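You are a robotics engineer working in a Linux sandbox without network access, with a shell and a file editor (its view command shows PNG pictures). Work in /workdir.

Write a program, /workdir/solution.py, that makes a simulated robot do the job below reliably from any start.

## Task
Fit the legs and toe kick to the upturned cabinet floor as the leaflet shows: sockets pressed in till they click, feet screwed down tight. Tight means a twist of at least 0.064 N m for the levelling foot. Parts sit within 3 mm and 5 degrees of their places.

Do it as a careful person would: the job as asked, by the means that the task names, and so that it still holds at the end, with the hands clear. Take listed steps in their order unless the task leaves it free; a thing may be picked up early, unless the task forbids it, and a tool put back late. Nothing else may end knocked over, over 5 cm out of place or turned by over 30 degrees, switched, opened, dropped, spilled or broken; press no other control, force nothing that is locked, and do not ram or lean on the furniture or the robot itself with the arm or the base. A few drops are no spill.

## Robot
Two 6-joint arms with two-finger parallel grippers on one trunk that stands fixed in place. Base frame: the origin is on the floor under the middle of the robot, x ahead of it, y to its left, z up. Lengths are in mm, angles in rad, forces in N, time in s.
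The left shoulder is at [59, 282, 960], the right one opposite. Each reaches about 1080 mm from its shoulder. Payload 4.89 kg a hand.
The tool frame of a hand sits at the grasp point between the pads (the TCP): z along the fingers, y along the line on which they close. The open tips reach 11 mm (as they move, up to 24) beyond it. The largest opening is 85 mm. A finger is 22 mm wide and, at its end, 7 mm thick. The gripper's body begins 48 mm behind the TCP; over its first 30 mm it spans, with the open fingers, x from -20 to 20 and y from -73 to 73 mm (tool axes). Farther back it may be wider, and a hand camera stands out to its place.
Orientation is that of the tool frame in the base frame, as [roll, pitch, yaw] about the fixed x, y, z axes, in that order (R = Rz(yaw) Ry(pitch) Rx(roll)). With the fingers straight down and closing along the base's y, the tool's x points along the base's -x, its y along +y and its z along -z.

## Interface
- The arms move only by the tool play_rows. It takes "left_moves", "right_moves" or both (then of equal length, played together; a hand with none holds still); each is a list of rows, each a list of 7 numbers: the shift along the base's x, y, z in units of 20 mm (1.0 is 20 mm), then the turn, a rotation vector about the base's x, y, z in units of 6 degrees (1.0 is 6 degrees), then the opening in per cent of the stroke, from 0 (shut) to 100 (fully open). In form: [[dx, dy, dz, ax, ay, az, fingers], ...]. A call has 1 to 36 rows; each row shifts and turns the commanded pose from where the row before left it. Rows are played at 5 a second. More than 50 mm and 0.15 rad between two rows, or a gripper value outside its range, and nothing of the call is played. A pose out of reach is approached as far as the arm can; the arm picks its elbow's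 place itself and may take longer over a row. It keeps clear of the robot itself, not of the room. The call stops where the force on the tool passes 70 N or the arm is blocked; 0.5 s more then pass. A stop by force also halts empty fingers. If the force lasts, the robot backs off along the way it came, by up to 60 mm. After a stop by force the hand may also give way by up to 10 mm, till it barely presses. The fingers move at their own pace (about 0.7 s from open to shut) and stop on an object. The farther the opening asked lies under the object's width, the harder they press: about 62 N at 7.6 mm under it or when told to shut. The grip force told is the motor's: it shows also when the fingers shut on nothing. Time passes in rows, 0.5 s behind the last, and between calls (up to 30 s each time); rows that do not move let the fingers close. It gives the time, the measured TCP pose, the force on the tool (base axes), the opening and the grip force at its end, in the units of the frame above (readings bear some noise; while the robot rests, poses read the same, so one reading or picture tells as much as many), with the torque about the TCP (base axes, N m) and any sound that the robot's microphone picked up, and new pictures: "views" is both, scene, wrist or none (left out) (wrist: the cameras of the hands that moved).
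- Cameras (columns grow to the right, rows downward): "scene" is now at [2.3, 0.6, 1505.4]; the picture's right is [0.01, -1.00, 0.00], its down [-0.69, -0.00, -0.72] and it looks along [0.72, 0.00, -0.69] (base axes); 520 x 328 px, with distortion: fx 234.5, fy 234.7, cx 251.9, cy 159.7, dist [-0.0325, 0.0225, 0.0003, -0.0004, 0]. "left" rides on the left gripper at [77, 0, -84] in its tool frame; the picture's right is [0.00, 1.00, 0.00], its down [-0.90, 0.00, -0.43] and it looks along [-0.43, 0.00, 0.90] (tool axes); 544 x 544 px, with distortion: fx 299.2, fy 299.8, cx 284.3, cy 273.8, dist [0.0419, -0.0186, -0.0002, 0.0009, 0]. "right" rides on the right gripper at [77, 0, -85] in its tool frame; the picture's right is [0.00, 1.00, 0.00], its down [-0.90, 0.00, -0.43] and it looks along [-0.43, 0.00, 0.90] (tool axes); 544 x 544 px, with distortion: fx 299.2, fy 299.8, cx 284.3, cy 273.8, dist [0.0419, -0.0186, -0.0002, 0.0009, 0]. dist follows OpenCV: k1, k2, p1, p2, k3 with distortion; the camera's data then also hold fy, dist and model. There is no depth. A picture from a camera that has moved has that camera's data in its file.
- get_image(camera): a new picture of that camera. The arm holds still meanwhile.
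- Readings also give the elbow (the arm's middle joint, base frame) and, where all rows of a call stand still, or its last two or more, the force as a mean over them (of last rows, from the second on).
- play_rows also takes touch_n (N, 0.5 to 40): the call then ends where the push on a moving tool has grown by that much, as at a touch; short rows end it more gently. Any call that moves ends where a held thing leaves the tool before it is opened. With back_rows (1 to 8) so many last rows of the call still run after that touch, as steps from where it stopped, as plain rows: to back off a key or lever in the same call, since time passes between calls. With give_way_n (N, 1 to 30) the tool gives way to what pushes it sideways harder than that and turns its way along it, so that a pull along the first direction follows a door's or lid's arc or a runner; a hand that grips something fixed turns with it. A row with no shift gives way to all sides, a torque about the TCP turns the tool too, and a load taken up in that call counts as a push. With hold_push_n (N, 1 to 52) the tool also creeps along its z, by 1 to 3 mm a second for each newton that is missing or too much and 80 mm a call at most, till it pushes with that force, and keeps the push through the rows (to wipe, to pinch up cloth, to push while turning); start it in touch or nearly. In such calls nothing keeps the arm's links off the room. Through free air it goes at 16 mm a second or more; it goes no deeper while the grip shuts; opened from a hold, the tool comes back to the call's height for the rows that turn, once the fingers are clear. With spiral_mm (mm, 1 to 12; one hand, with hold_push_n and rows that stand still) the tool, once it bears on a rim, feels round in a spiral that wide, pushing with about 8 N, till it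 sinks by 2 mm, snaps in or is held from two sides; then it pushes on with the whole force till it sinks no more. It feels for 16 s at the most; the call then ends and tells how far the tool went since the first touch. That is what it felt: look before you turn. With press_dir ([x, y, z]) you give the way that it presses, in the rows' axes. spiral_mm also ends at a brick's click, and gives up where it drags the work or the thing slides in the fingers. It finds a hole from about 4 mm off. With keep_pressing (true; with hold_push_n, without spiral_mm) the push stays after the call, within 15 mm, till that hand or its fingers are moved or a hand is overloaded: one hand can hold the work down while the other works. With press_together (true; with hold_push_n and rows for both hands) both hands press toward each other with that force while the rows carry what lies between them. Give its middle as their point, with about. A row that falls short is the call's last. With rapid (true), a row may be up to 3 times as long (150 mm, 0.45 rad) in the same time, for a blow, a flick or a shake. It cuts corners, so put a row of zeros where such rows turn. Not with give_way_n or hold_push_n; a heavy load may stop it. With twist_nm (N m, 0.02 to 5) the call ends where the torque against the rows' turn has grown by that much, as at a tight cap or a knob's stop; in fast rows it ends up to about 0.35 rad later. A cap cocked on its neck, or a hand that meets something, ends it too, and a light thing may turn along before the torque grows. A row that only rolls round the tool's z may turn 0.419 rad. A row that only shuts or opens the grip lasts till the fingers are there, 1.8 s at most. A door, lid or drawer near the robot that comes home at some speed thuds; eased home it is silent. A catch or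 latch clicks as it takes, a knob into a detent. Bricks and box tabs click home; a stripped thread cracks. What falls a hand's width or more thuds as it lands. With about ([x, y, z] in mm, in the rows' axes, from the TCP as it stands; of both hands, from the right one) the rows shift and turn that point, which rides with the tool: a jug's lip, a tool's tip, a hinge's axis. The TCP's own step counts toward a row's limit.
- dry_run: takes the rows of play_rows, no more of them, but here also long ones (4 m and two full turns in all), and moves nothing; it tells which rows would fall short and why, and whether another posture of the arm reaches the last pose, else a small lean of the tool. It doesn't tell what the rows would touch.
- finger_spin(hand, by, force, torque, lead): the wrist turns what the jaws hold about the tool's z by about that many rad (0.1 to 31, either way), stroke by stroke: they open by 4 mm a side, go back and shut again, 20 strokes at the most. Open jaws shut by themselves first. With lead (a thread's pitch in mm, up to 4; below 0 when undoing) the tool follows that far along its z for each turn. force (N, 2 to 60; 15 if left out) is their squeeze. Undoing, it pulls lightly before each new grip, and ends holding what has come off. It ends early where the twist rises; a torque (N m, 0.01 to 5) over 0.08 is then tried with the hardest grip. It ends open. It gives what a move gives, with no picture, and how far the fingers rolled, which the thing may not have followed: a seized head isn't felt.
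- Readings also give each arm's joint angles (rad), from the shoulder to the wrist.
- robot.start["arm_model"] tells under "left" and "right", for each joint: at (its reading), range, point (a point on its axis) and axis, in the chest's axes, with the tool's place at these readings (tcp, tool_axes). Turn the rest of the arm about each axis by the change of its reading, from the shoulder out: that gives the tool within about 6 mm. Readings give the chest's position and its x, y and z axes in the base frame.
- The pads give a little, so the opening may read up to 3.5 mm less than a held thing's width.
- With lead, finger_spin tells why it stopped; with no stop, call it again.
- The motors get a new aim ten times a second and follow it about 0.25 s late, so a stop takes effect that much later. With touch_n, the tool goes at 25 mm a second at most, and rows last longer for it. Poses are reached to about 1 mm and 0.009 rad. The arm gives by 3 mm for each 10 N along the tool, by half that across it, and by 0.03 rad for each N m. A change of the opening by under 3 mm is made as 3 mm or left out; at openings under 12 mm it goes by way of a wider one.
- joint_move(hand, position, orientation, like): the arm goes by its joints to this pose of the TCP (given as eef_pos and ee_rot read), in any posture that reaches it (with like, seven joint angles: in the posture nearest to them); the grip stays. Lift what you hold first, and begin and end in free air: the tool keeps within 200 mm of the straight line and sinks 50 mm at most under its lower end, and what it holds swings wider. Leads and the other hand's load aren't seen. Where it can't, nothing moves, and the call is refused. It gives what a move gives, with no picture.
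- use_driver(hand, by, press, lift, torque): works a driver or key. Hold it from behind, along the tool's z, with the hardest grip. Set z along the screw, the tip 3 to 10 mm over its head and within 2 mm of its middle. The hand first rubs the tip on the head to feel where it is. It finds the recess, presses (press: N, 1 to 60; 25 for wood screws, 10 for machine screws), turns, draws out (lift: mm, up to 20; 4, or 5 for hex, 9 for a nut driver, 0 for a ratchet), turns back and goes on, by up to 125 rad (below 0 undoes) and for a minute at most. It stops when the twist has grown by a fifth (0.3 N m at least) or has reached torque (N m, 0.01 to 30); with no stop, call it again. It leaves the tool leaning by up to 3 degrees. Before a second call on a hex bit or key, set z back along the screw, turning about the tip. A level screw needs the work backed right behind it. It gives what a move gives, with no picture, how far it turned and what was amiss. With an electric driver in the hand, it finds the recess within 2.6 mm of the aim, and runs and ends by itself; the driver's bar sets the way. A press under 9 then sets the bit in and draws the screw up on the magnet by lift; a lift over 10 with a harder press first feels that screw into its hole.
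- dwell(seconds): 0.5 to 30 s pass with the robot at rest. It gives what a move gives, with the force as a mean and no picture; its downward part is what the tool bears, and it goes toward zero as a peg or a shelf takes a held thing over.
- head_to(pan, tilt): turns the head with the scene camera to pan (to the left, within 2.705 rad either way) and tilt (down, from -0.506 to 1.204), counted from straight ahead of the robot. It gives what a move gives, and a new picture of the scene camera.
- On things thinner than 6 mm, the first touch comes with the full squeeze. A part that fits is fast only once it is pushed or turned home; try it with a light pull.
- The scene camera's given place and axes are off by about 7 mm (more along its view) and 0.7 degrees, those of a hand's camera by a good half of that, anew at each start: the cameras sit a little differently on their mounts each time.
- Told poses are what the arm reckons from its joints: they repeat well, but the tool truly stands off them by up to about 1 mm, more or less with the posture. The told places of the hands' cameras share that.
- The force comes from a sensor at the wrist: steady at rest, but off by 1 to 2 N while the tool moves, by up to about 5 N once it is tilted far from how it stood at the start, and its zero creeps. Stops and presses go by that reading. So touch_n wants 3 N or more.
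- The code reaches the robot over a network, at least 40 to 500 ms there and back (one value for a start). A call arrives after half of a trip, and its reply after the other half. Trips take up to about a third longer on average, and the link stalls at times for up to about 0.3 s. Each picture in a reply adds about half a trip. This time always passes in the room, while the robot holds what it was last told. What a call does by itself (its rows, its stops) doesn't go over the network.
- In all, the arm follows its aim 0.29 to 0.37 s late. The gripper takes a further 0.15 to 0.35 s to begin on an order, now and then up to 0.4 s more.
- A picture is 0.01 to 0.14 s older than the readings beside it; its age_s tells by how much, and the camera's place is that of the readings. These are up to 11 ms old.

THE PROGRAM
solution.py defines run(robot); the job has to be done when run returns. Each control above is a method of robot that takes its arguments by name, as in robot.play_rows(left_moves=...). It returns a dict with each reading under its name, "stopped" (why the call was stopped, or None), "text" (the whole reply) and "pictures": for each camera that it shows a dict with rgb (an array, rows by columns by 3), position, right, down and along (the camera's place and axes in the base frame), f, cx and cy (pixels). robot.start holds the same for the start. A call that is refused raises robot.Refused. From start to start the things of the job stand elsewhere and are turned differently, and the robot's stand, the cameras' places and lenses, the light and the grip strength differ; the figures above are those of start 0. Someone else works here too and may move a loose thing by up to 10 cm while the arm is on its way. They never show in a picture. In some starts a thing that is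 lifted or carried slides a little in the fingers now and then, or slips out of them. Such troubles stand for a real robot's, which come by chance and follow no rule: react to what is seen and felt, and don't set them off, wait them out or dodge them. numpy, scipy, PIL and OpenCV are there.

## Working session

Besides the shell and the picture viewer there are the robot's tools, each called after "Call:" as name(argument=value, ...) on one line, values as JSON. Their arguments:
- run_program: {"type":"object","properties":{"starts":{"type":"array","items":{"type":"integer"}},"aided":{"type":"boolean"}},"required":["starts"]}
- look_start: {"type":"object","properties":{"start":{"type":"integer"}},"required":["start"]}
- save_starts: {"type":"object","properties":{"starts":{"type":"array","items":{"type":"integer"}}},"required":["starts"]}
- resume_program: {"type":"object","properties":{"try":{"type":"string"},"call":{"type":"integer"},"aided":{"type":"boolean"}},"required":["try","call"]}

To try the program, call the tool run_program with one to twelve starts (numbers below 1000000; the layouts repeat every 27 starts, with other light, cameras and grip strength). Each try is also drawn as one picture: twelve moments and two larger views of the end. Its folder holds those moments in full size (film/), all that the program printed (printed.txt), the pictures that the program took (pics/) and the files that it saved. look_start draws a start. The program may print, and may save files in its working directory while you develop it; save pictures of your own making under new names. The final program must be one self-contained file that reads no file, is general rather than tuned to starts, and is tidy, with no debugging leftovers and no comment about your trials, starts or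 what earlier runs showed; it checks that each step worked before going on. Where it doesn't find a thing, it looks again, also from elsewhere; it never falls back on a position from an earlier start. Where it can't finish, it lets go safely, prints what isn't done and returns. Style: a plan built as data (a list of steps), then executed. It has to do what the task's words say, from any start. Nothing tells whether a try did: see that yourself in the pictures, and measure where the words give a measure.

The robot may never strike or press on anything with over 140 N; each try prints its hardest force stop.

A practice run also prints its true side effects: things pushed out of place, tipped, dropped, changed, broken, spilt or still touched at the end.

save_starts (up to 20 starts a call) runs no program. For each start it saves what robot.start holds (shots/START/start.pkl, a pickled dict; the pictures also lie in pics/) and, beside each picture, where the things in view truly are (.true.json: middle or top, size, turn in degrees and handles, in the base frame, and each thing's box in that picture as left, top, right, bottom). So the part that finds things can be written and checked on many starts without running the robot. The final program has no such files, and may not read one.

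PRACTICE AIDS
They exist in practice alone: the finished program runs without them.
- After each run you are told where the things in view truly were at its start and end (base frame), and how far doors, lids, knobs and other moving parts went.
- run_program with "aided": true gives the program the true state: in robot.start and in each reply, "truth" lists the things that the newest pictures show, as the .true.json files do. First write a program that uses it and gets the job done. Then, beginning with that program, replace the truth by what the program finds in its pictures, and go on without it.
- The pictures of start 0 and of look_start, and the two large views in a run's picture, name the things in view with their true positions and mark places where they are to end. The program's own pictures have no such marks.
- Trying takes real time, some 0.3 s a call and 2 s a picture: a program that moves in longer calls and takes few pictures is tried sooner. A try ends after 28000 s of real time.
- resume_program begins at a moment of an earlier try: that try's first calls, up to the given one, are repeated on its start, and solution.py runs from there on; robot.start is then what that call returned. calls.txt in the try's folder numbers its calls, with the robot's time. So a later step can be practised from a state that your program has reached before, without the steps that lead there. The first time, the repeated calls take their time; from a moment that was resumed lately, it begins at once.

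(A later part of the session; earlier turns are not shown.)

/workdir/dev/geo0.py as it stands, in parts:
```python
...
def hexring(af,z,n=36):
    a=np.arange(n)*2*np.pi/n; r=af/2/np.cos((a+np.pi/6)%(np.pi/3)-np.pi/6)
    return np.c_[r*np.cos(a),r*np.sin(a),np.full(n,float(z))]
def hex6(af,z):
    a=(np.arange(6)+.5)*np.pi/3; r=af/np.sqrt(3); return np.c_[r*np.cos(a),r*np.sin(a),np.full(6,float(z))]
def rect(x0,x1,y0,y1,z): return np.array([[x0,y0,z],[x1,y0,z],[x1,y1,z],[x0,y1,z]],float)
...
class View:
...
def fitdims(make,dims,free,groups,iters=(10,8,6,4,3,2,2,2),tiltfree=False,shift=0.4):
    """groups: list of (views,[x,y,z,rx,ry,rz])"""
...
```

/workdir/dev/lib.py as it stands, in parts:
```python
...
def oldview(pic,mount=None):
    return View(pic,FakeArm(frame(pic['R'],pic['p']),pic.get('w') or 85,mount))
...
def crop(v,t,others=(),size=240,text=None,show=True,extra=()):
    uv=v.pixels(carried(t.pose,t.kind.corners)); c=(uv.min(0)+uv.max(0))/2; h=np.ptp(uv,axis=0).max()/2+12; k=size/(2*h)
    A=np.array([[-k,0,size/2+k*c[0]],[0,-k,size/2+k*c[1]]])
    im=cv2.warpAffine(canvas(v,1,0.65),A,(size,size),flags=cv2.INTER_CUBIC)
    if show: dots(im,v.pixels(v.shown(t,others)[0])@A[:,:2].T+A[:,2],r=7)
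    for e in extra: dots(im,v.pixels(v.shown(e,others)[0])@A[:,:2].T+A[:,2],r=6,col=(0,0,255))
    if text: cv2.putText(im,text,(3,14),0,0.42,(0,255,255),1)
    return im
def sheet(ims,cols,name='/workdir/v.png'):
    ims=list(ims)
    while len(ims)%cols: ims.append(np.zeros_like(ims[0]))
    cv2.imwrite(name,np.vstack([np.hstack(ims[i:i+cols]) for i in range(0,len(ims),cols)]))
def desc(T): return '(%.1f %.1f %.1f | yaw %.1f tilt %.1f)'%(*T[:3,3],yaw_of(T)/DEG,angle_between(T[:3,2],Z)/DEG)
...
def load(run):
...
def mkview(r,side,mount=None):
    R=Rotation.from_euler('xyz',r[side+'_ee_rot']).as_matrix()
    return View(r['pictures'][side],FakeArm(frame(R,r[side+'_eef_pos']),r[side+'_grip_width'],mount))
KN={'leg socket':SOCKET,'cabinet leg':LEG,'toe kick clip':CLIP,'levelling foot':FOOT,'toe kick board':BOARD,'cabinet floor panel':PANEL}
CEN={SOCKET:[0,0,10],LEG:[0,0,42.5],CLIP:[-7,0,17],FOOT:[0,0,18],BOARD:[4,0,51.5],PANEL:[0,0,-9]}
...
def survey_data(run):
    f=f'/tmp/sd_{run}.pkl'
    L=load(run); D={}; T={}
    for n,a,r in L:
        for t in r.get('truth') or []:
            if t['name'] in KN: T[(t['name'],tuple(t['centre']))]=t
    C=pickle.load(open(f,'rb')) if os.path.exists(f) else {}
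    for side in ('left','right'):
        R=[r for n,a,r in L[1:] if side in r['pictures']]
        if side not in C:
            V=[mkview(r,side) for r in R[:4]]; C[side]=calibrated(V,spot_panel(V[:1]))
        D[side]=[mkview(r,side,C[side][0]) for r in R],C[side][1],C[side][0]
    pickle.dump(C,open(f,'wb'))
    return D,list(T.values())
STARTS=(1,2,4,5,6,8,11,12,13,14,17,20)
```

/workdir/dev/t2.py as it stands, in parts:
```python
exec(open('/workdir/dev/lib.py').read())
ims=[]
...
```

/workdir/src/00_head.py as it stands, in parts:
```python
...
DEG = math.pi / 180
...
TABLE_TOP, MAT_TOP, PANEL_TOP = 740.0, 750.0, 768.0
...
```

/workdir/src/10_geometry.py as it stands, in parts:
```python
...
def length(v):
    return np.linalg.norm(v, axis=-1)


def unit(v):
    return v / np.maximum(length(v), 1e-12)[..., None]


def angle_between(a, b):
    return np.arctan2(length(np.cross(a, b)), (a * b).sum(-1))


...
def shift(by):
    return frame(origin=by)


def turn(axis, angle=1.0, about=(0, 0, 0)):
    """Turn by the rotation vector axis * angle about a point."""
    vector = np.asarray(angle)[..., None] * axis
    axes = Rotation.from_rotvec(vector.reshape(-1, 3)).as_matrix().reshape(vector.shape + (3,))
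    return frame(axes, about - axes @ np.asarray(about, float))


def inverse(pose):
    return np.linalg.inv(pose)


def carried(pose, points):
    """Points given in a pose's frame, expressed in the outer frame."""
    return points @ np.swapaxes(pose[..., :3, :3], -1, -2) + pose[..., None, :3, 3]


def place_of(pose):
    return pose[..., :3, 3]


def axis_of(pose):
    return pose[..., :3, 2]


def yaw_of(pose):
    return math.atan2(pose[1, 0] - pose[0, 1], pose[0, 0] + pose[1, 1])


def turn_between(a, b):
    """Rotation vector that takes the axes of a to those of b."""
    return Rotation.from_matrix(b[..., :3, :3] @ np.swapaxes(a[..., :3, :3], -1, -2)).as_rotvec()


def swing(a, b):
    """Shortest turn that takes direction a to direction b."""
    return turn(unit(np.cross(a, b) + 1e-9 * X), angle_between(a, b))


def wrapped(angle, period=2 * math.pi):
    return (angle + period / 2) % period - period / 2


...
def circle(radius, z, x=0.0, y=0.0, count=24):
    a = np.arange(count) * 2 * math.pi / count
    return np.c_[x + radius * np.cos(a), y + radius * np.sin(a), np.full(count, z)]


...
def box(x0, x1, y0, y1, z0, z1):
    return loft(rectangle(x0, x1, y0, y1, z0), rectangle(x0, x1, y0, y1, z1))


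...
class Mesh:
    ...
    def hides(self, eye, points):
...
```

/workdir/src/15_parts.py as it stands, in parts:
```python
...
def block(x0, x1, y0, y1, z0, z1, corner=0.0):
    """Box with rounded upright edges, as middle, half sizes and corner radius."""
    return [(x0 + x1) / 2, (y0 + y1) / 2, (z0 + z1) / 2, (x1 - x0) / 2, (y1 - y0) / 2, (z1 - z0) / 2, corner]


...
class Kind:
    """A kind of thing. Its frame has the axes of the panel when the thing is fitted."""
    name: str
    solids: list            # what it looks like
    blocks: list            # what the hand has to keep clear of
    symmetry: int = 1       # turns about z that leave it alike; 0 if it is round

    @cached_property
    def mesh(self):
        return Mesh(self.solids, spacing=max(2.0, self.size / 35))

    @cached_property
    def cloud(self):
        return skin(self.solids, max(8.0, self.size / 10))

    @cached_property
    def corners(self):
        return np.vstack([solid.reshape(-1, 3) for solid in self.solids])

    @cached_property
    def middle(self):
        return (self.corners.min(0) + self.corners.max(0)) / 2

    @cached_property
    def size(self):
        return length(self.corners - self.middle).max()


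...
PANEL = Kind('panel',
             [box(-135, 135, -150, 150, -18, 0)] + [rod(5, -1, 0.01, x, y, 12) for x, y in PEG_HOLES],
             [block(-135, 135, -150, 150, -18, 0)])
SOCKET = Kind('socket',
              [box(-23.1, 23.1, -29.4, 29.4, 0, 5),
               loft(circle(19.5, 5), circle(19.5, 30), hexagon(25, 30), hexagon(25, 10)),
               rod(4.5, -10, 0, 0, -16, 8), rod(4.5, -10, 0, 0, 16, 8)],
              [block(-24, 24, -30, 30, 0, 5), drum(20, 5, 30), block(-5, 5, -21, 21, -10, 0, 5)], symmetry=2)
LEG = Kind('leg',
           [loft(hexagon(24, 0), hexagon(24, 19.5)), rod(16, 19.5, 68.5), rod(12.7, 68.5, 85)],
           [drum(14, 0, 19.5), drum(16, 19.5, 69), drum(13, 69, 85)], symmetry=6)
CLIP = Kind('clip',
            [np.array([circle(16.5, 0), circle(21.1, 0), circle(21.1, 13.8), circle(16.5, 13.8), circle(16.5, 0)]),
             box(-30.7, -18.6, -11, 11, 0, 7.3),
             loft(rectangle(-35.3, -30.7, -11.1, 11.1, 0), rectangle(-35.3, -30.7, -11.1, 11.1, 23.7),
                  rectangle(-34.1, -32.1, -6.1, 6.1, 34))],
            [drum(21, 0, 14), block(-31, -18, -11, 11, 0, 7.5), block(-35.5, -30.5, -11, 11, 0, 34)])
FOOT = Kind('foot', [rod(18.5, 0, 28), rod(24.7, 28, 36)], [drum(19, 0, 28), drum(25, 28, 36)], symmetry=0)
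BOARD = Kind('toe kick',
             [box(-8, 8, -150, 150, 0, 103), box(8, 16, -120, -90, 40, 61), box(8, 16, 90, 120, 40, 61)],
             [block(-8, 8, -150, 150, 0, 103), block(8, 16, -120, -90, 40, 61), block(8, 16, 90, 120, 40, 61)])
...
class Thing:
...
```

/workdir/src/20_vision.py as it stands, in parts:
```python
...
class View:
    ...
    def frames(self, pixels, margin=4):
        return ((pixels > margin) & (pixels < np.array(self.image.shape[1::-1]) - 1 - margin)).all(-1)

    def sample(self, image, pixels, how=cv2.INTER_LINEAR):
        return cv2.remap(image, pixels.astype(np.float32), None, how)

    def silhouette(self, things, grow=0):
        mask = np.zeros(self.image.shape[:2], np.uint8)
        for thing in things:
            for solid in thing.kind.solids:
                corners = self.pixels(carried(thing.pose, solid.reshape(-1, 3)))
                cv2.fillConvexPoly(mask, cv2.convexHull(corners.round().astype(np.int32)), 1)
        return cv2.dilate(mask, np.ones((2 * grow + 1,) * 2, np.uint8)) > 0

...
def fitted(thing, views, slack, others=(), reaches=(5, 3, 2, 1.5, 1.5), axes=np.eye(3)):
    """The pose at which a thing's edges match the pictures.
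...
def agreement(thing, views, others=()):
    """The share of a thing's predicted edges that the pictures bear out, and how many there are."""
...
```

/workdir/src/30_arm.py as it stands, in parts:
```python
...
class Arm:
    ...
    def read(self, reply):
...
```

View /workdir/v.png

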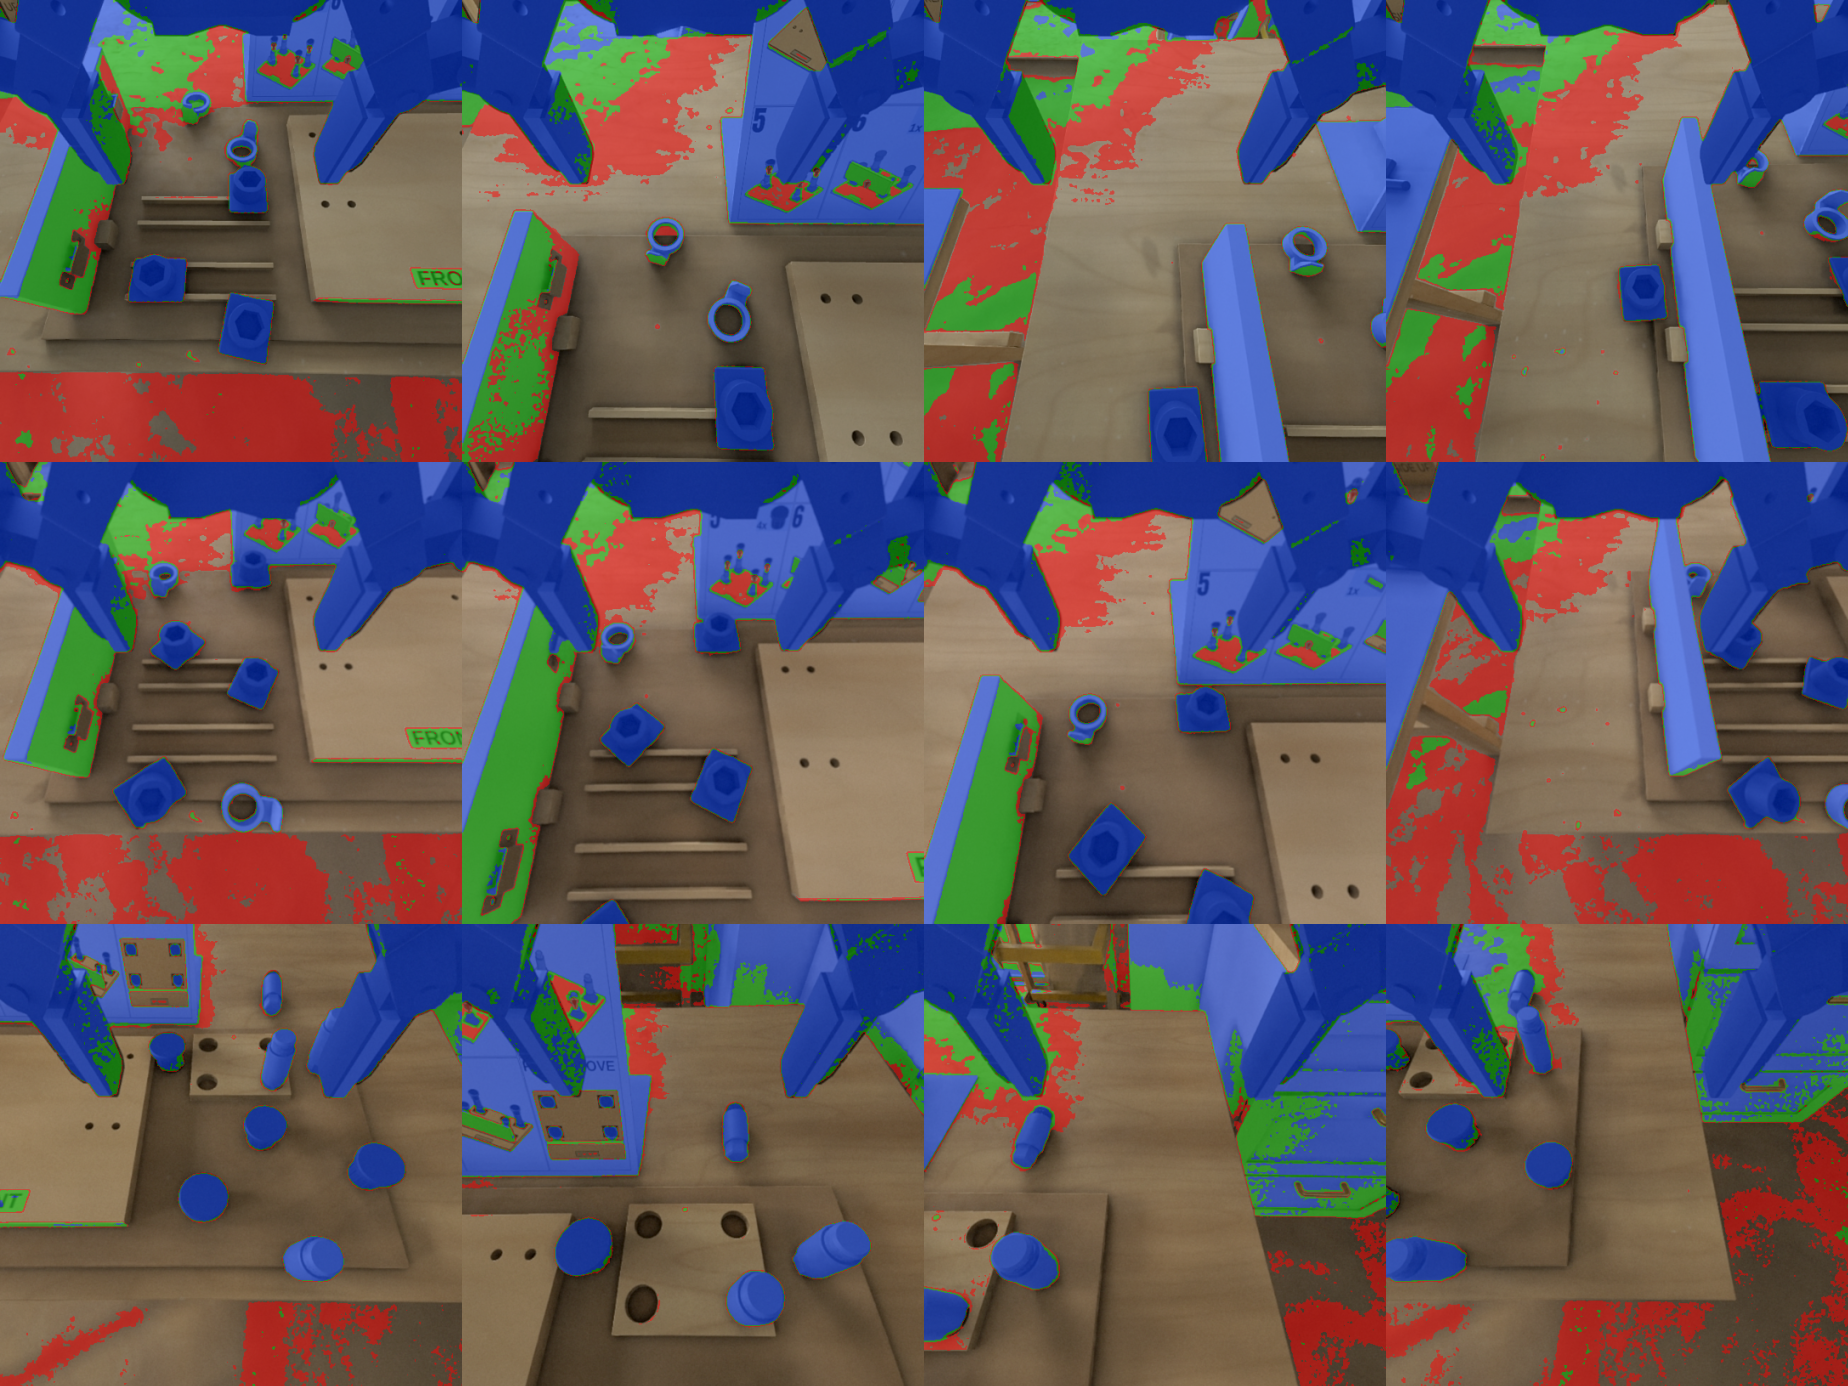

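```bash
cd /workdir && python - <<'E'
import re
s=open('src/20_vision.py').read()
s=s.replace('''    def sample(self, image, pixels, how=cv2.INTER_LINEAR):''','''    @cached_property
    def warmth(self):
        """High for wood, low for the grey, black and white parts."""
        return cv2.GaussianBlur(np.log((self.image[..., 0] + 8) / (self.image[..., 2] + 8)), (0, 0), 0.8)

    @cached_property
    def grey(self):
        return self.warmth < self.arm.wood - 0.25

    def lookup(self, image, points, outside=False):
        pixels = self.pixels(points)
        framed = self.frames(pixels)
        column, row = np.where(framed[:, None], pixels + 0.5, 0).astype(int).T
        return np.where(framed, image[row, column], outside)

    def sample(self, image, pixels, how=cv2.INTER_LINEAR):''')
open('src/20_vision.py','w').write(s)
s=open('dev/lib.py').read()
s=s.replace("        D[side]=[mkview(r,side,C[side][0]) for r in R],C[side][1],C[side][0]","""        D[side]=[mkview(r,side,C[side][0]) for r in R],C[side][1],C[side][0]
        V=D[side][0]; w=wood_level(V[:4],Thing(PANEL,C[side][1]))
        for v in V: v.arm.wood=w""")
open('dev/lib.py','w').write(s)
E
cat > src/25_search.py <<'E'
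# ---------------------------------------------------------------- finding things

LEAFLET = Kind('leaflet', [box(192, 390, -214, 214, -28, 240)], [block(192, 390, -214, 214, -28, 240)])
FREE = np.repeat([6.0, 12 * DEG], 3)
CELL = 3.0


def wood_level(views, panel):
    return np.median(np.concatenate([view.warmth[view.silhouette([panel]) & ~view.silhouette([view.gripper], 4)]
                                     for view in views]))


def gaps(points, things):
    """Distance of each point from the nearest of some things; below zero inside."""
    nearest = np.full(points.shape[:-1], np.inf)
    for thing in things:
        local = carried(inverse(thing.pose), points)
        for *box_, corner in thing.kind.blocks:
            out = abs(local - box_[:3]) - box_[3:]
            side = out[..., :2] + corner
            side = length(np.maximum(side, 0)) + np.minimum(side.max(-1), 0) - corner
            gap = np.hypot(np.maximum(side, 0), np.maximum(out[..., 2], 0)) + np.minimum(np.maximum(side, out[..., 2]), 0)
            nearest = np.minimum(nearest, gap)
    return nearest


def grey_lumps(views, low, high, known):
    """Clusters of points in a region that look grey from everywhere and that no known thing accounts for."""
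    ticks = [np.arange(a, b, CELL) for a, b in zip(low, high)]
    points = np.stack(np.meshgrid(*ticks, indexing='ij'), -1).reshape(-1, 3)
    index, votes = np.arange(len(points)), np.zeros(len(points), int)
    for view in views:
        blind = view.silhouette([view.gripper, *known], 3)
        grey = ndimage.binary_fill_holes(view.grey & ~blind)
        verdict = view.lookup(np.where(blind, 0, 2 * grey.astype(int) - 1), points[index], 0)
        votes[index] += verdict
        index = index[verdict >= 0]
    solid = np.zeros([len(tick) for tick in ticks], bool)
    solid.flat[index[votes[index] >= 2]] = True
    labels = ndimage.label(ndimage.binary_opening(solid, np.ones((2, 2, 1))), np.ones((3, 3, 3)))[0].ravel()
    return [points[labels == label] for label, size in enumerate(np.bincount(labels)) if label and size > 120]


@lru_cache(maxsize=None)
def attitudes(kind):
    """Orientations that cover all the ways a part can lie."""
    rank = np.arange(200)
    height, around = 1 - 2 * rank / rank[-1], rank * math.pi * (3 - math.sqrt(5))
    tilts = turn(np.c_[np.cos(around), np.sin(around), 0 * rank], np.arccos(height))
    spins = np.arange(0, 360 / kind.symmetry, 15) if kind.symmetry in (1, 2) else np.zeros(1)
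    return (tilts[:, None] @ turn(Z, spins * DEG)).reshape(-1, 4, 4)


def outline_matches(kind, lump, views, count):
    """The poses, with their errors, in which a part best fills the outlines of a lump."""
    ring = circle(1, 0, count=14)
    normals = np.vstack([carried(swing(Z, unit(lump.mean(0) - view.eye)), ring) for view in views])
    poses = attitudes(kind).copy()
    corners = np.unique(kind.corners.round(2), axis=0).astype(np.float32)
    extents = (np.r_[normals, [-Z]] @ poses[:, :3, :3]).astype(np.float32).reshape(-1, 3)
    extents = np.concatenate([(part @ corners.T).max(1) for part in np.array_split(extents, 20)]).reshape(len(poses), -1)
    wanted = (lump @ normals.T).max(0) - extents[:, :-1]
    poses[:, :3, 3] = wanted @ np.linalg.pinv(normals).T
    lowest = poses[:, 2, 3] - extents[:, -1]
    errors = abs(wanted - place_of(poses) @ normals.T).mean(1) + 0.2 * np.maximum(TABLE_TOP - lowest, 0)
    matches = []
    for index in np.argsort(errors)[:150]:
        if len(matches) < count and not any(alike(kind, poses[index], pose, 25 * DEG) for _, pose in matches):
            matches.append((errors[index], poses[index]))
    return matches


def twins(kind, pose):
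    """The poses in which a thing looks the same."""
    count = kind.symmetry or 12
    return pose @ turn(Z, np.arange(count) * 2 * math.pi / count)


def alike(kind, a, b, within):
    return length(turn_between(twins(kind, a), b)).min() < within


def best_views(views, point, others, count=3):
    """A few views that show a point's surroundings well, and from different sides."""
    probe = point + np.vstack([circle(25, -8, count=8), circle(20, 15, count=8)])
    merits = {}
    for view in views:
        free = view.frames(view.pixels(probe))
        for other in (view.gripper, *others):
            if length(np.cross(unit(point - view.eye), other.middle - view.eye)) < other.kind.size + 30:
                local = carried(inverse(other.pose), np.vstack([view.eye, probe]))
                free &= ~other.kind.mesh.hides(local[0], local[1:])
        if free.mean() > 0.5:
            merits[view] = free.mean() ** 3 / length(point - view.eye)
    chosen = []
    while merits and len(chosen) < count:
        chosen.append(max(merits, key=merits.get))
        del merits[chosen[-1]]
        for view in merits:
            merits[view] *= min(1.0, 0.2 + angle_between(view.eye - point, chosen[-1].eye - point) / (40 * DEG))
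    return chosen


def identify(lump, kinds, views, others):
    """The part that explains a lump best, and how well."""
    views = best_views(views, lump.mean(0), others)
    if len(views) < 2:
        return None, 0
    matches = [(error, kind, pose) for kind in kinds for error, pose in outline_matches(kind, lump, views, 6)]
    matches.sort(key=lambda match: match[0])
    best, merit = None, 0
    for error, kind, pose in matches[:10]:
        if merit > 0.7 and error > matches[0][0] + 0.7:
            break
        thing = Thing(kind, pose)
        thing.pose = fitted(thing, views, FREE, others, reaches=(7, 5, 4, 3, 2, 1.5))
        score = agreement(thing, views, others)[0]
        if score > merit:
            best, merit = thing, score
    return best, merit


def spot_board(views, low, high, others):
    """The toe kick, standing on its long edge: its top shows as a long grey strip."""
    best, merit = None, 0
    for lump in grey_lumps(views, [*low[:2], MAT_TOP + 99], [*high[:2], MAT_TOP + 100], others):
        (x, y), sides, angle = cv2.minAreaRect(lump[:, :2].astype(np.float32))
        yaw = (angle + 90 * (sides[0] > sides[1])) * DEG
        for facing in (yaw, yaw + math.pi) if max(sides) > 200 else ():
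            board = Thing(BOARD, shift([x, y, MAT_TOP]) @ turn(Z, facing))
            board.pose = fitted(board, views, FREE, others, reaches=(10, 8, 5, 3, 2, 1.5))
            score = agreement(board, views, others)[0]
            if score > merit:
                best, merit = board, score
    return best, merit


E
cat > dev/t3.py <<'E'
exec(open('/workdir/dev/lib.py').read())
ims=[]
for st in map(int,sys.argv[1:]):
    D,T=survey_data(f'010_start{st}')
    for side,(V,panel,m) in D.items():
        s=1 if side=='left' else -1; c=place_of(panel); known=[Thing(LEAFLET,panel)]
        low=np.array([c[0]-230,min(c[1]+s*140,c[1]+s*560),743]); high=np.array([c[0]+350,max(c[1]+s*140,c[1]+s*560),850])
        V=V[4:]; t0=time.time()
        if s>0:
            b,mer=spot_board(V,low,high,known); print(st,'board',b and desc(inverse(panel)@b.pose),round(mer,2),'%.1fs'%(time.time()-t0))
            if b: known.append(b)
        t0=time.time(); L=grey_lumps(V,low,high,known); print(st,side,'wood %.2f'%V[0].arm.wood,len(L),'lumps %.1fs'%(time.time()-t0))
        for l in L:
            t0=time.time(); th,mer=identify(l,[SOCKET,LEG,CLIP,FOOT],V,known); dt=time.time()-t0
            if th is None: print('   none',len(l),l.mean(0)); continue
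            cen=carried(th.pose,np.array([CEN[th.kind]],float))[0]
            t=min(T,key=lambda t:length(cen-t['centre'])); per=360/(th.kind.symmetry or 1e9)
            print('  ',len(l),th.kind.name,'%.2f'%mer,'%.1fs'%dt,'' if KN[t['name']] is th.kind else 'WRONG '+t['name'],(cen-t['centre']).round(1),'tilt %.0f/%d'%(angle_between(axis_of(th.pose),Z)/DEG,t['tilt']),'dyaw %.0f'%wrapped(yaw_of(th.pose)/DEG-t['yaw']-90,per))
            ims.append(crop(best_views(V,th.middle,known)[0],th,known,200,'%d %s %.2f'%(st,th.kind.name,mer)))
sheet(ims,10)
E
python dev/t3.py 1 13 17
```

```text
1 board (1.1 404.8 -18.2 | yaw -90.1 tilt 0.3) 0.73 0.3s
1 left wood 0.40 9 lumps 0.5s
   none 795 [630.39 251.43 757.86]
   125 clip 0.21 0.7s WRONG leg socket [-16.5   2.2  29.4] tilt 88/0 dyaw 164
   4546 socket 0.41 1.3s  [-0.8 -3.4 -5. ] tilt 14/0 dyaw -1
   201 clip 0.25 1.0s WRONG leg socket [-1.5 36.5 54.4] tilt 127/0 dyaw 112
   5110 socket 0.73 0.3s  [-0.5 -1.8 -0. ] tilt 3/0 dyaw 0
   1141 clip 0.44 0.7s WRONG leg socket [-17.1   2.9  39.8] tilt 78/2 dyaw -94
   5163 socket 0.49 1.2s  [ -0.9  -2.8 -12.8] tilt 177/2 dyaw 33
   2719 clip 0.86 0.8s  [-0.5 -2.2  0.5] tilt 1/0 dyaw 1
   1865 clip 0.47 1.2s  [ 6.9 -6.2 -0.5] tilt 15/0 dyaw -11
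1 right wood 0.41 9 lumps 0.6s
   3305 foot 0.60 0.8s  [ 1.3  0.2 -2.7] tilt 4/0 dyaw -0
   4406 foot 0.68 0.6s  [ 2.1 -0.6 -3.7] tilt 2/0 dyaw 0
   3006 foot 0.55 0.9s  [ 0.9 -0.2 -2. ] tilt 4/0 dyaw -0
   2373 leg 0.52 0.9s  [ 0.6 -0.5 -1.1] tilt 2/0 dyaw 6
   2493 leg 0.55 1.0s  [ 0.8 -0.1 -0.8] tilt 1/0 dyaw 16
   2738 leg 0.58 1.1s  [ 0.3 -0.2  0.8] tilt 0/0 dyaw 2
   4647 leg 0.63 1.1s  [-1.  -0.4  0.8] tilt 3/0 dyaw 5
   226 clip 0.26 0.9s WRONG cabinet leg [-20.  -51.4  43.8] tilt 73/0 dyaw -91
   3140 foot 0.46 0.9s  [ 2.7 -0.5 -2.3] tilt 15/0 dyaw -0
13 board (0.2 405.1 -17.8 | yaw -90.0 tilt 0.2) 0.74 0.3s
13 left wood 0.68 11 lumps 0.5s
   4190 socket 0.39 1.3s  [-0.4  0.4 -6.5] tilt 15/0 dyaw -1
   206 clip 0.27 0.9s WRONG leg socket [-3.6 36.5 58.5] tilt 128/0 dyaw 73
   5887 socket 0.42 1.1s  [-2.7 -0.6  1.1] tilt 156/26 dyaw -3
   3209 clip 0.71 0.1s  [0.3 0.6 1.2] tilt 12/17 dyaw 2
   213 clip 0.43 0.6s  [-11.8   2.5  59.3] tilt 93/17 dyaw 138
   4397 socket 0.49 1.2s  [ 0.7  1.9 -5.1] tilt 1/0 dyaw -0
   266 clip 0.17 0.9s WRONG toe kick board [-45.8 -28.8  27.2] tilt 54/0 dyaw 169
   141 clip 0.35 0.7s WRONG leg socket [  6.8  41.  -24.6] tilt 62/0 dyaw 65
   373 leg 0.40 0.5s WRONG leg socket [-41.5   7.   60.1] tilt 159/0 dyaw -23
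   4338 socket 0.65 1.2s  [-0.3  0.6  0.2] tilt 1/0 dyaw 0
   1062 clip 0.44 0.9s  [ 4.7 -5.7  1.8] tilt 35/0 dyaw 10
13 right wood 0.60 8 lumps 0.3s
   3086 leg 0.59 0.5s  [ 1.2 -0.1 -0.4] tilt 2/0 dyaw -2
   4503 foot 0.74 0.2s  [ 1.5  2.5 -0.7] tilt 12/0 dyaw -0
   3213 foot 0.67 0.7s  [ 1.4  0.3 -1.2] tilt 3/0 dyaw -0
   3226 foot 0.70 0.4s  [ 1.5  0.4 -1.3] tilt 4/0 dyaw -0
   2387 leg 0.59 0.8s  [ 0.7  0.6 -0.2] tilt 3/0 dyaw -11
   4312 foot 0.58 0.9s  [ 1.2  0.  -0.8] tilt 4/0 dyaw 0
   2552 leg 0.64 1.1s  [1.2 0.7 1.4] tilt 0/0 dyaw -0
   3078 leg 0.72 0.3s  [-0.2  0.9  0.4] tilt 90/90 dyaw 29
17 board (1.2 404.9 -18.1 | yaw -90.1 tilt 0.2) 0.72 0.3s
17 left wood 0.51 6 lumps 0.5s
   3887 socket 0.72 0.7s  [ 0.9 -1.1 -0.8] tilt 51/50 dyaw -0
   5917 socket 0.46 0.8s  [ 1.5 -0.5 -3.1] tilt 18/0 dyaw 0
   4001 socket 0.62 1.3s  [-0.3 -0.3 -0.1] tilt 5/4 dyaw -0
   2144 clip 0.77 0.7s  [-0.  -0.7  0.7] tilt 1/0 dyaw 0
   1756 clip 0.77 0.4s  [ 0.4 -0.5  1.1] tilt 1/0 dyaw -0
   4001 socket 0.72 0.5s  [ 0.  -0.9  0.4] tilt 24/23 dyaw -3
17 right wood 0.48 11 lumps 0.4s
   3515 foot 0.71 0.3s  [ 1.2  0.3 -2.2] tilt 3/0 dyaw -0
   151 leg 0.21 0.6s WRONG levelling foot [-3.6 34.7 80.9] tilt 153/0 dyaw 24
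   4311 foot 0.41 1.0s  [ 0.   2.  25.3] tilt 171/0 dyaw 0
   206 clip 0.21 0.7s WRONG levelling foot [-16.4   2.2  53.4] tilt 110/0 dyaw 162
   3233 foot 0.69 1.0s  [ 2.5  1.  -2.5] tilt 7/0 dyaw -0
   2354 leg 0.62 0.9s  [1.3 0.4 3.1] tilt 179/0 dyaw -24
   3144 foot 0.62 0.9s  [ 2.6  0.1 -1.9] tilt 8/0 dyaw -0
   3302 leg 0.67 1.2s  [-0.5  0.2  1.5] tilt 3/0 dyaw 1
   2872 leg 0.68 0.7s  [0.9 0.5 0.4] tilt 0/0 dyaw 3
   1382 leg 0.40 1.0s  [-46.8   4.9  62.6] tilt 128/90 dyaw 7
   3186 leg 0.76 0.4s  [0.2 0.  0.6] tilt 90/90 dyaw -4
```

View /workdir/v.png

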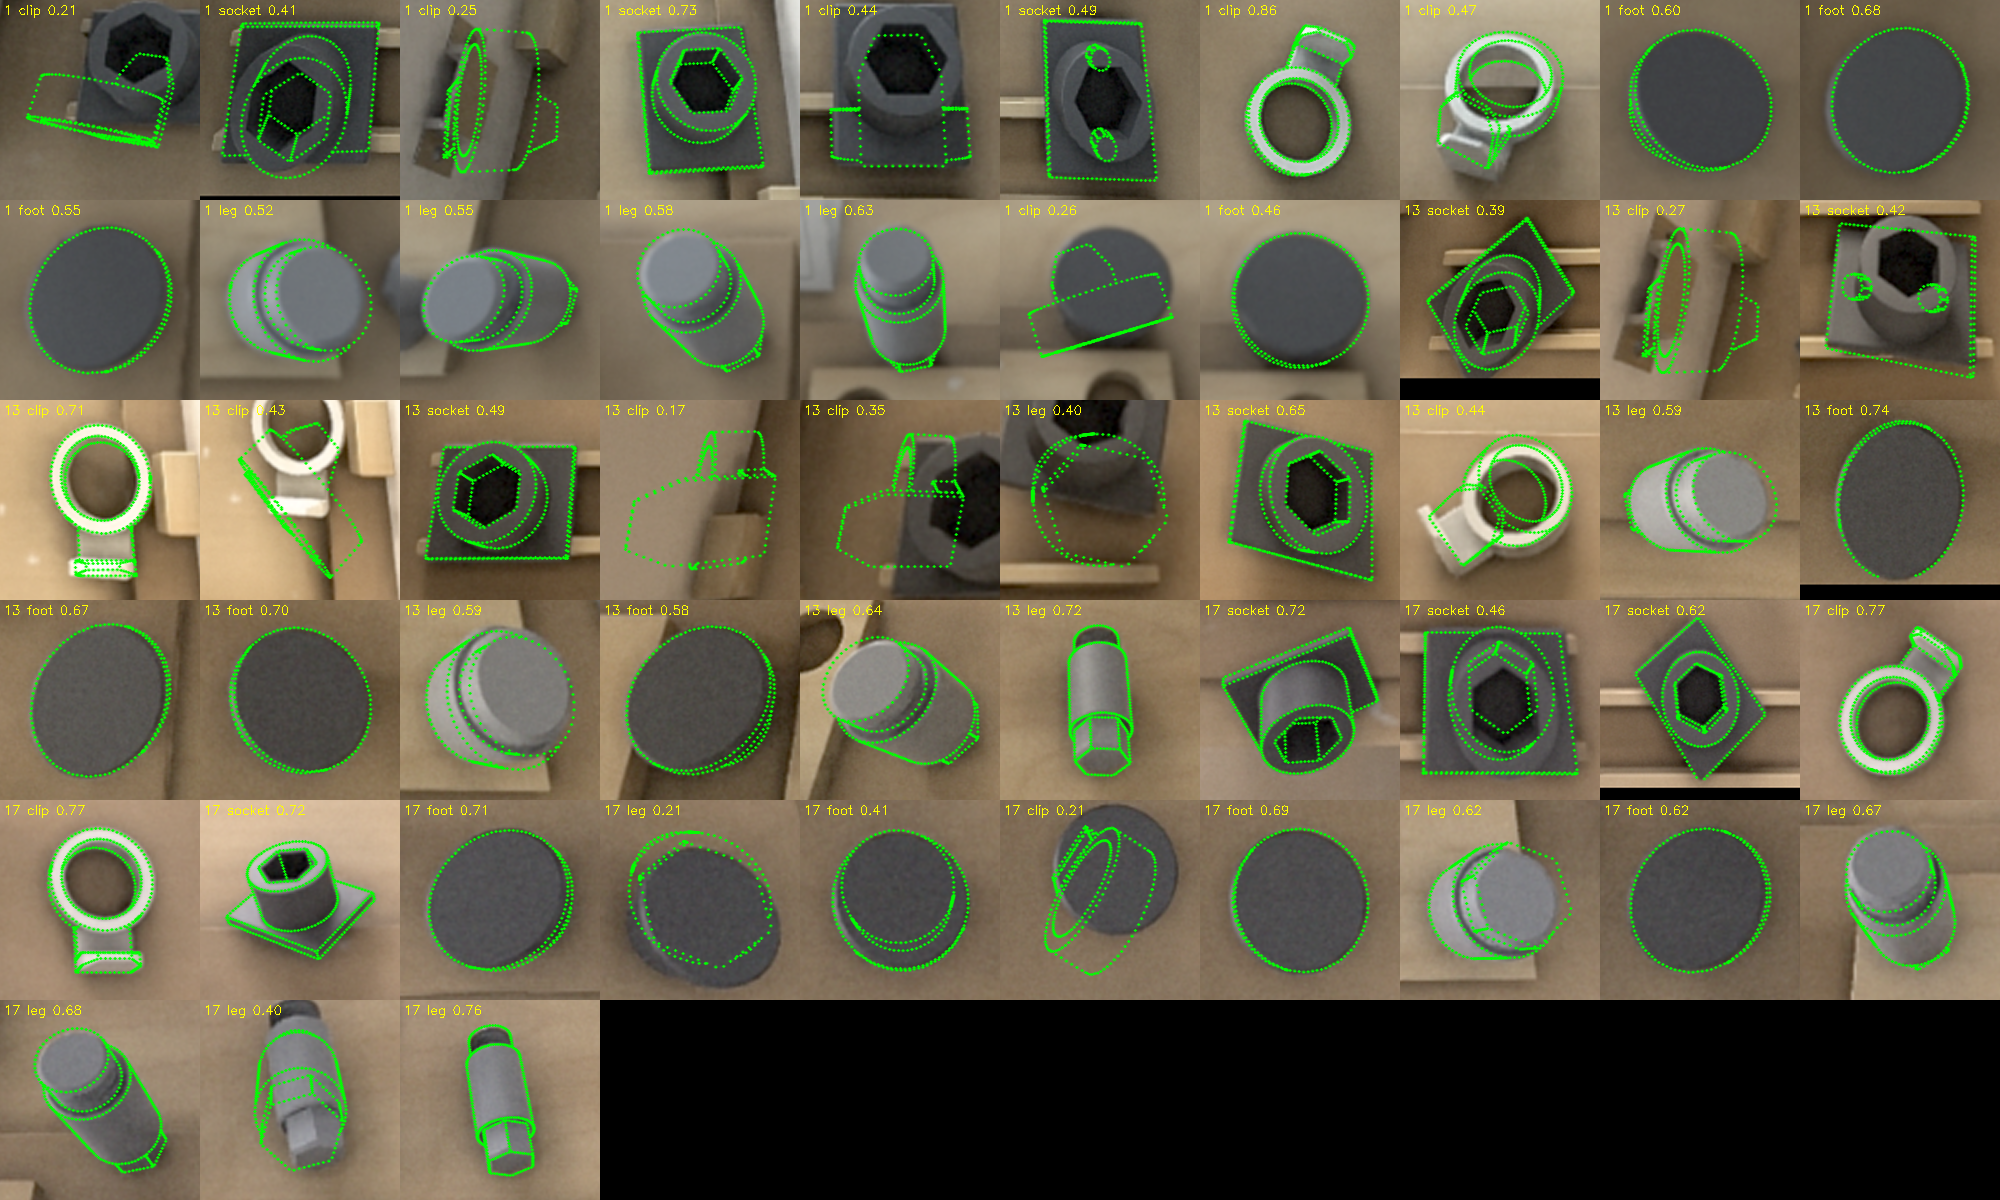

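```bash
cd /workdir && cat > dev/t4.py <<'E'
exec(open('/workdir/dev/lib.py').read())
S=pickle.load(open('/workdir/runs/005_start0/shots.pkl','rb')); print(list(S))
dl=shift([-0.94,-0.01,0.83])@turn(np.radians([.23,.35,-.07])); dr=shift([-2.95,-3.66,-3.65])@turn(np.radians([.45,.28,.65]))
ims=[]
for names,m,kind,pose in (([f'leg{i}' for i in range(1,4)],dr,LEG,shift([787,-392,750])@turn(Z,-10*DEG)),([f'foot{i}' for i in range(3)],dr,FOOT,shift([658,-243,750])),([f'sock{i}' for i in range(4)],dl,SOCKET,shift([710,205,760]))):
    V=[oldview(S[n],m) for n in names]; t=Thing(kind,pose); t.pose=fitted(t,V,FREE); print(desc(t.pose),agreement(t,V))
    for v in V[-2:]: ims+=[crop(v,t,size=440,show=False),crop(v,t,size=440)]
sheet(ims,4)
E
python dev/t4.py
```

```text
['leftcal0', 'leftcal1', 'leftcal2', 'leftcal3', 'leftcal4', 'leftcal5', 'leftcal6', 'leftcal7', 'leftcal8', 'rightcal0', 'rightcal1', 'rightcal2', 'rightcal3', 'rightcal4', 'rightcal5', 'rightcal6', 'rightcal7', 'rightcal8', 'sock0', 'sock1', 'sock2', 'sock3', 'clip0', 'clip1', 'clip2', 'clip3', 'foot0', 'foot1', 'foot2', 'leg0', 'leg1', 'leg2', 'leg3']
(786.1 -391.0 750.0 | yaw -9.1 tilt 0.4) (np.float64(0.6212243507395157), 828)
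(657.3 -243.4 749.3 | yaw -2.4 tilt 1.0) (np.float64(0.6146135130359405), 567)
(709.4 204.0 760.9 | yaw 0.0 tilt 0.8) (np.float64(0.6899415716373212), 1299)
```

View /workdir/v.png

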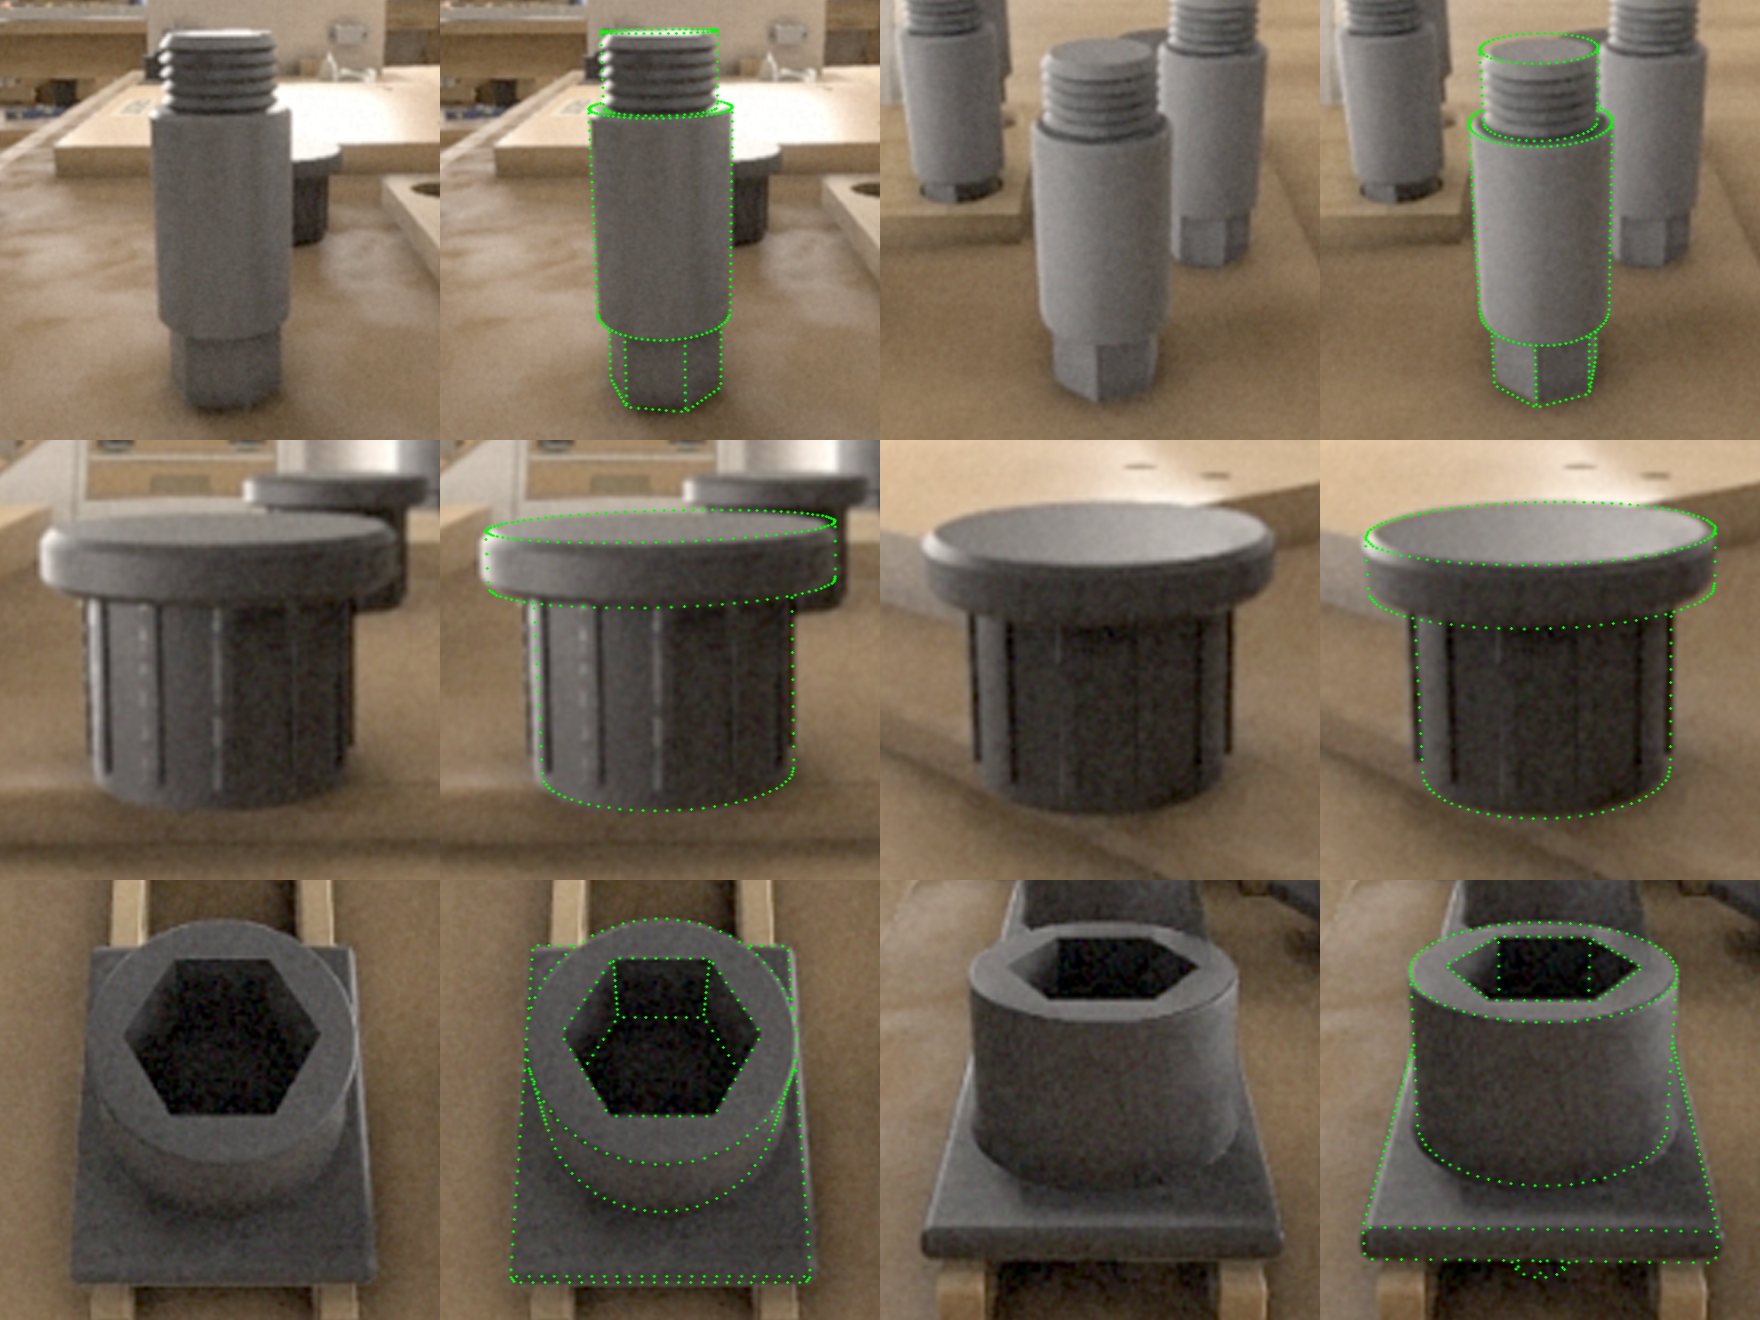

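```bash
cd /workdir/dev && cat > fit3.py <<'E'
from geo0 import *
S=pickle.load(open('../runs/005_start0/shots.pkl','rb')); S4=pickle.load(open('../runs/004_start0/shots.pkl','rb'))
dl=np.r_[-0.94,-0.01,0.83,np.radians([.23,.35,-.07])]; dr=np.r_[-2.95,-3.66,-3.65,np.radians([.45,.28,.65])]
def socket(a,b,t,r,h,af,c): return [solid(rect(-a+c,a-c,-b+c,b-c,0),rect(-a,a,-b,b,c),rect(-a,a,-b,b,t-c),rect(-a+c,a-c,-b+c,b-c,t)),solid(ring(r,t),ring(r,h),hexring(af,h),hexring(af,h-3))]
def foot(r0,r1,r2,r3,h1,h2,h3): return [solid(ring(r0,0),ring(r1,4),ring(r1,h1),ring(r2,h1),ring(r2,h2),ring(r3,h3))]
def leg(af,h1,r,h2,rt,h3,c,ct): return [solid(hex6(af,0),hex6(af,h1)),solid(ring(r,h1),ring(r,h2-c),ring(r-c,h2),ring(rt,h2),ring(rt,h3-ct),ring(rt-ct,h3))]
ims=fitdims(socket,dict(a=30,b=24,t=5,r=19.5,h=30,af=25,c=1),'a b t r h af'.split(),[([View(S[f'sock{i}'],dl) for i in range(4)],[709.5,204,760.5,0,0,-np.pi/2])],iters=(4,3,2,2,1.5))[1:3]
d=dict(r0=18,r1=19.5,r2=25,r3=23,h1=28,h2=34,h3=36)
ims+=fitdims(foot,d,list(d),[([View(S[f'foot{i}'],dr) for i in range(3)],[657.3,-243.4,749.5,0,0,0])],iters=(4,3,2,2,1.5))[:2]
d=dict(af=24,h1=19.5,r=16,h2=68,rt=13,h3=85,c=1,ct=1.7)
ims+=fitdims(leg,d,list(d),[([View(S[f'leg{i}'],dr) for i in range(0,4)],[786.1,-391,750,0,0,np.radians(-100)])],iters=(4,3,2,2,1.5))[::3]
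def board(t,L,H,d,w,z0,z1,s): return [box(-t,t,-L,L,0,H),box(t,t+d,-s-w,-s+w,z0,z1),box(t,t+d,s-w,s+w,z0,z1)]
d=dict(t=8,L=150,H=103,d=8,w=15,z0=40,z1=61,s=105)
ims+=fitdims(board,d,list(d),[([View(S4[n],dl) for n in ('board','board1','board2')],[825,385,750,0,0,-np.pi/2])],iters=(6,4,3,2,2,1.5))[:2]
sheet(ims,4)
E
python fit3.py
```

```text
{'a': 30.04, 'b': 23.84, 't': 5.33, 'r': 19.51, 'h': 30.34, 'af': 24.74, 'c': 1.0} shifts [-0.1 -0.   0.1 -0.1 -0.1  0.   0.1  0. ] med 0.18
  pose [709.63 203.81 760.64] [ -0.4  -0.5 -90. ]
{'r0': 17.44, 'r1': 19.29, 'r2': 24.92, 'r3': 23.38, 'h1': 29.61, 'h2': 34.97, 'h3': 36.37} shifts [-0.1  0.1 -0.1 -0.2  0.2  0.1] med 0.13
  pose [ 657.58 -242.72  748.86] [-0.   0.2  2.5]
{'af': 23.99, 'h1': 18.51, 'r': 16.05, 'h2': 67.34, 'rt': 13.02, 'h3': 83.07, 'c': 1.36, 'ct': 2.21} shifts [-0.1  0.1  0.2 -0.1 -0.1  0.1  0.  -0. ] med 0.16
  pose [ 786.12 -391.16  751.18] [ -0.4   0.  -98.8]
{'t': 7.71, 'L': 149.5, 'H': 103.16, 'd': 7.55, 'w': 15.04, 'z0': 40.05, 'z1': 62.89, 's': 105.11} shifts [ 0.1  0.  -0.   0.1 -0.1 -0.2] med 0.08
  pose [824.46 382.76 750.91] [ -0.1  -0.2 -89.7]
```

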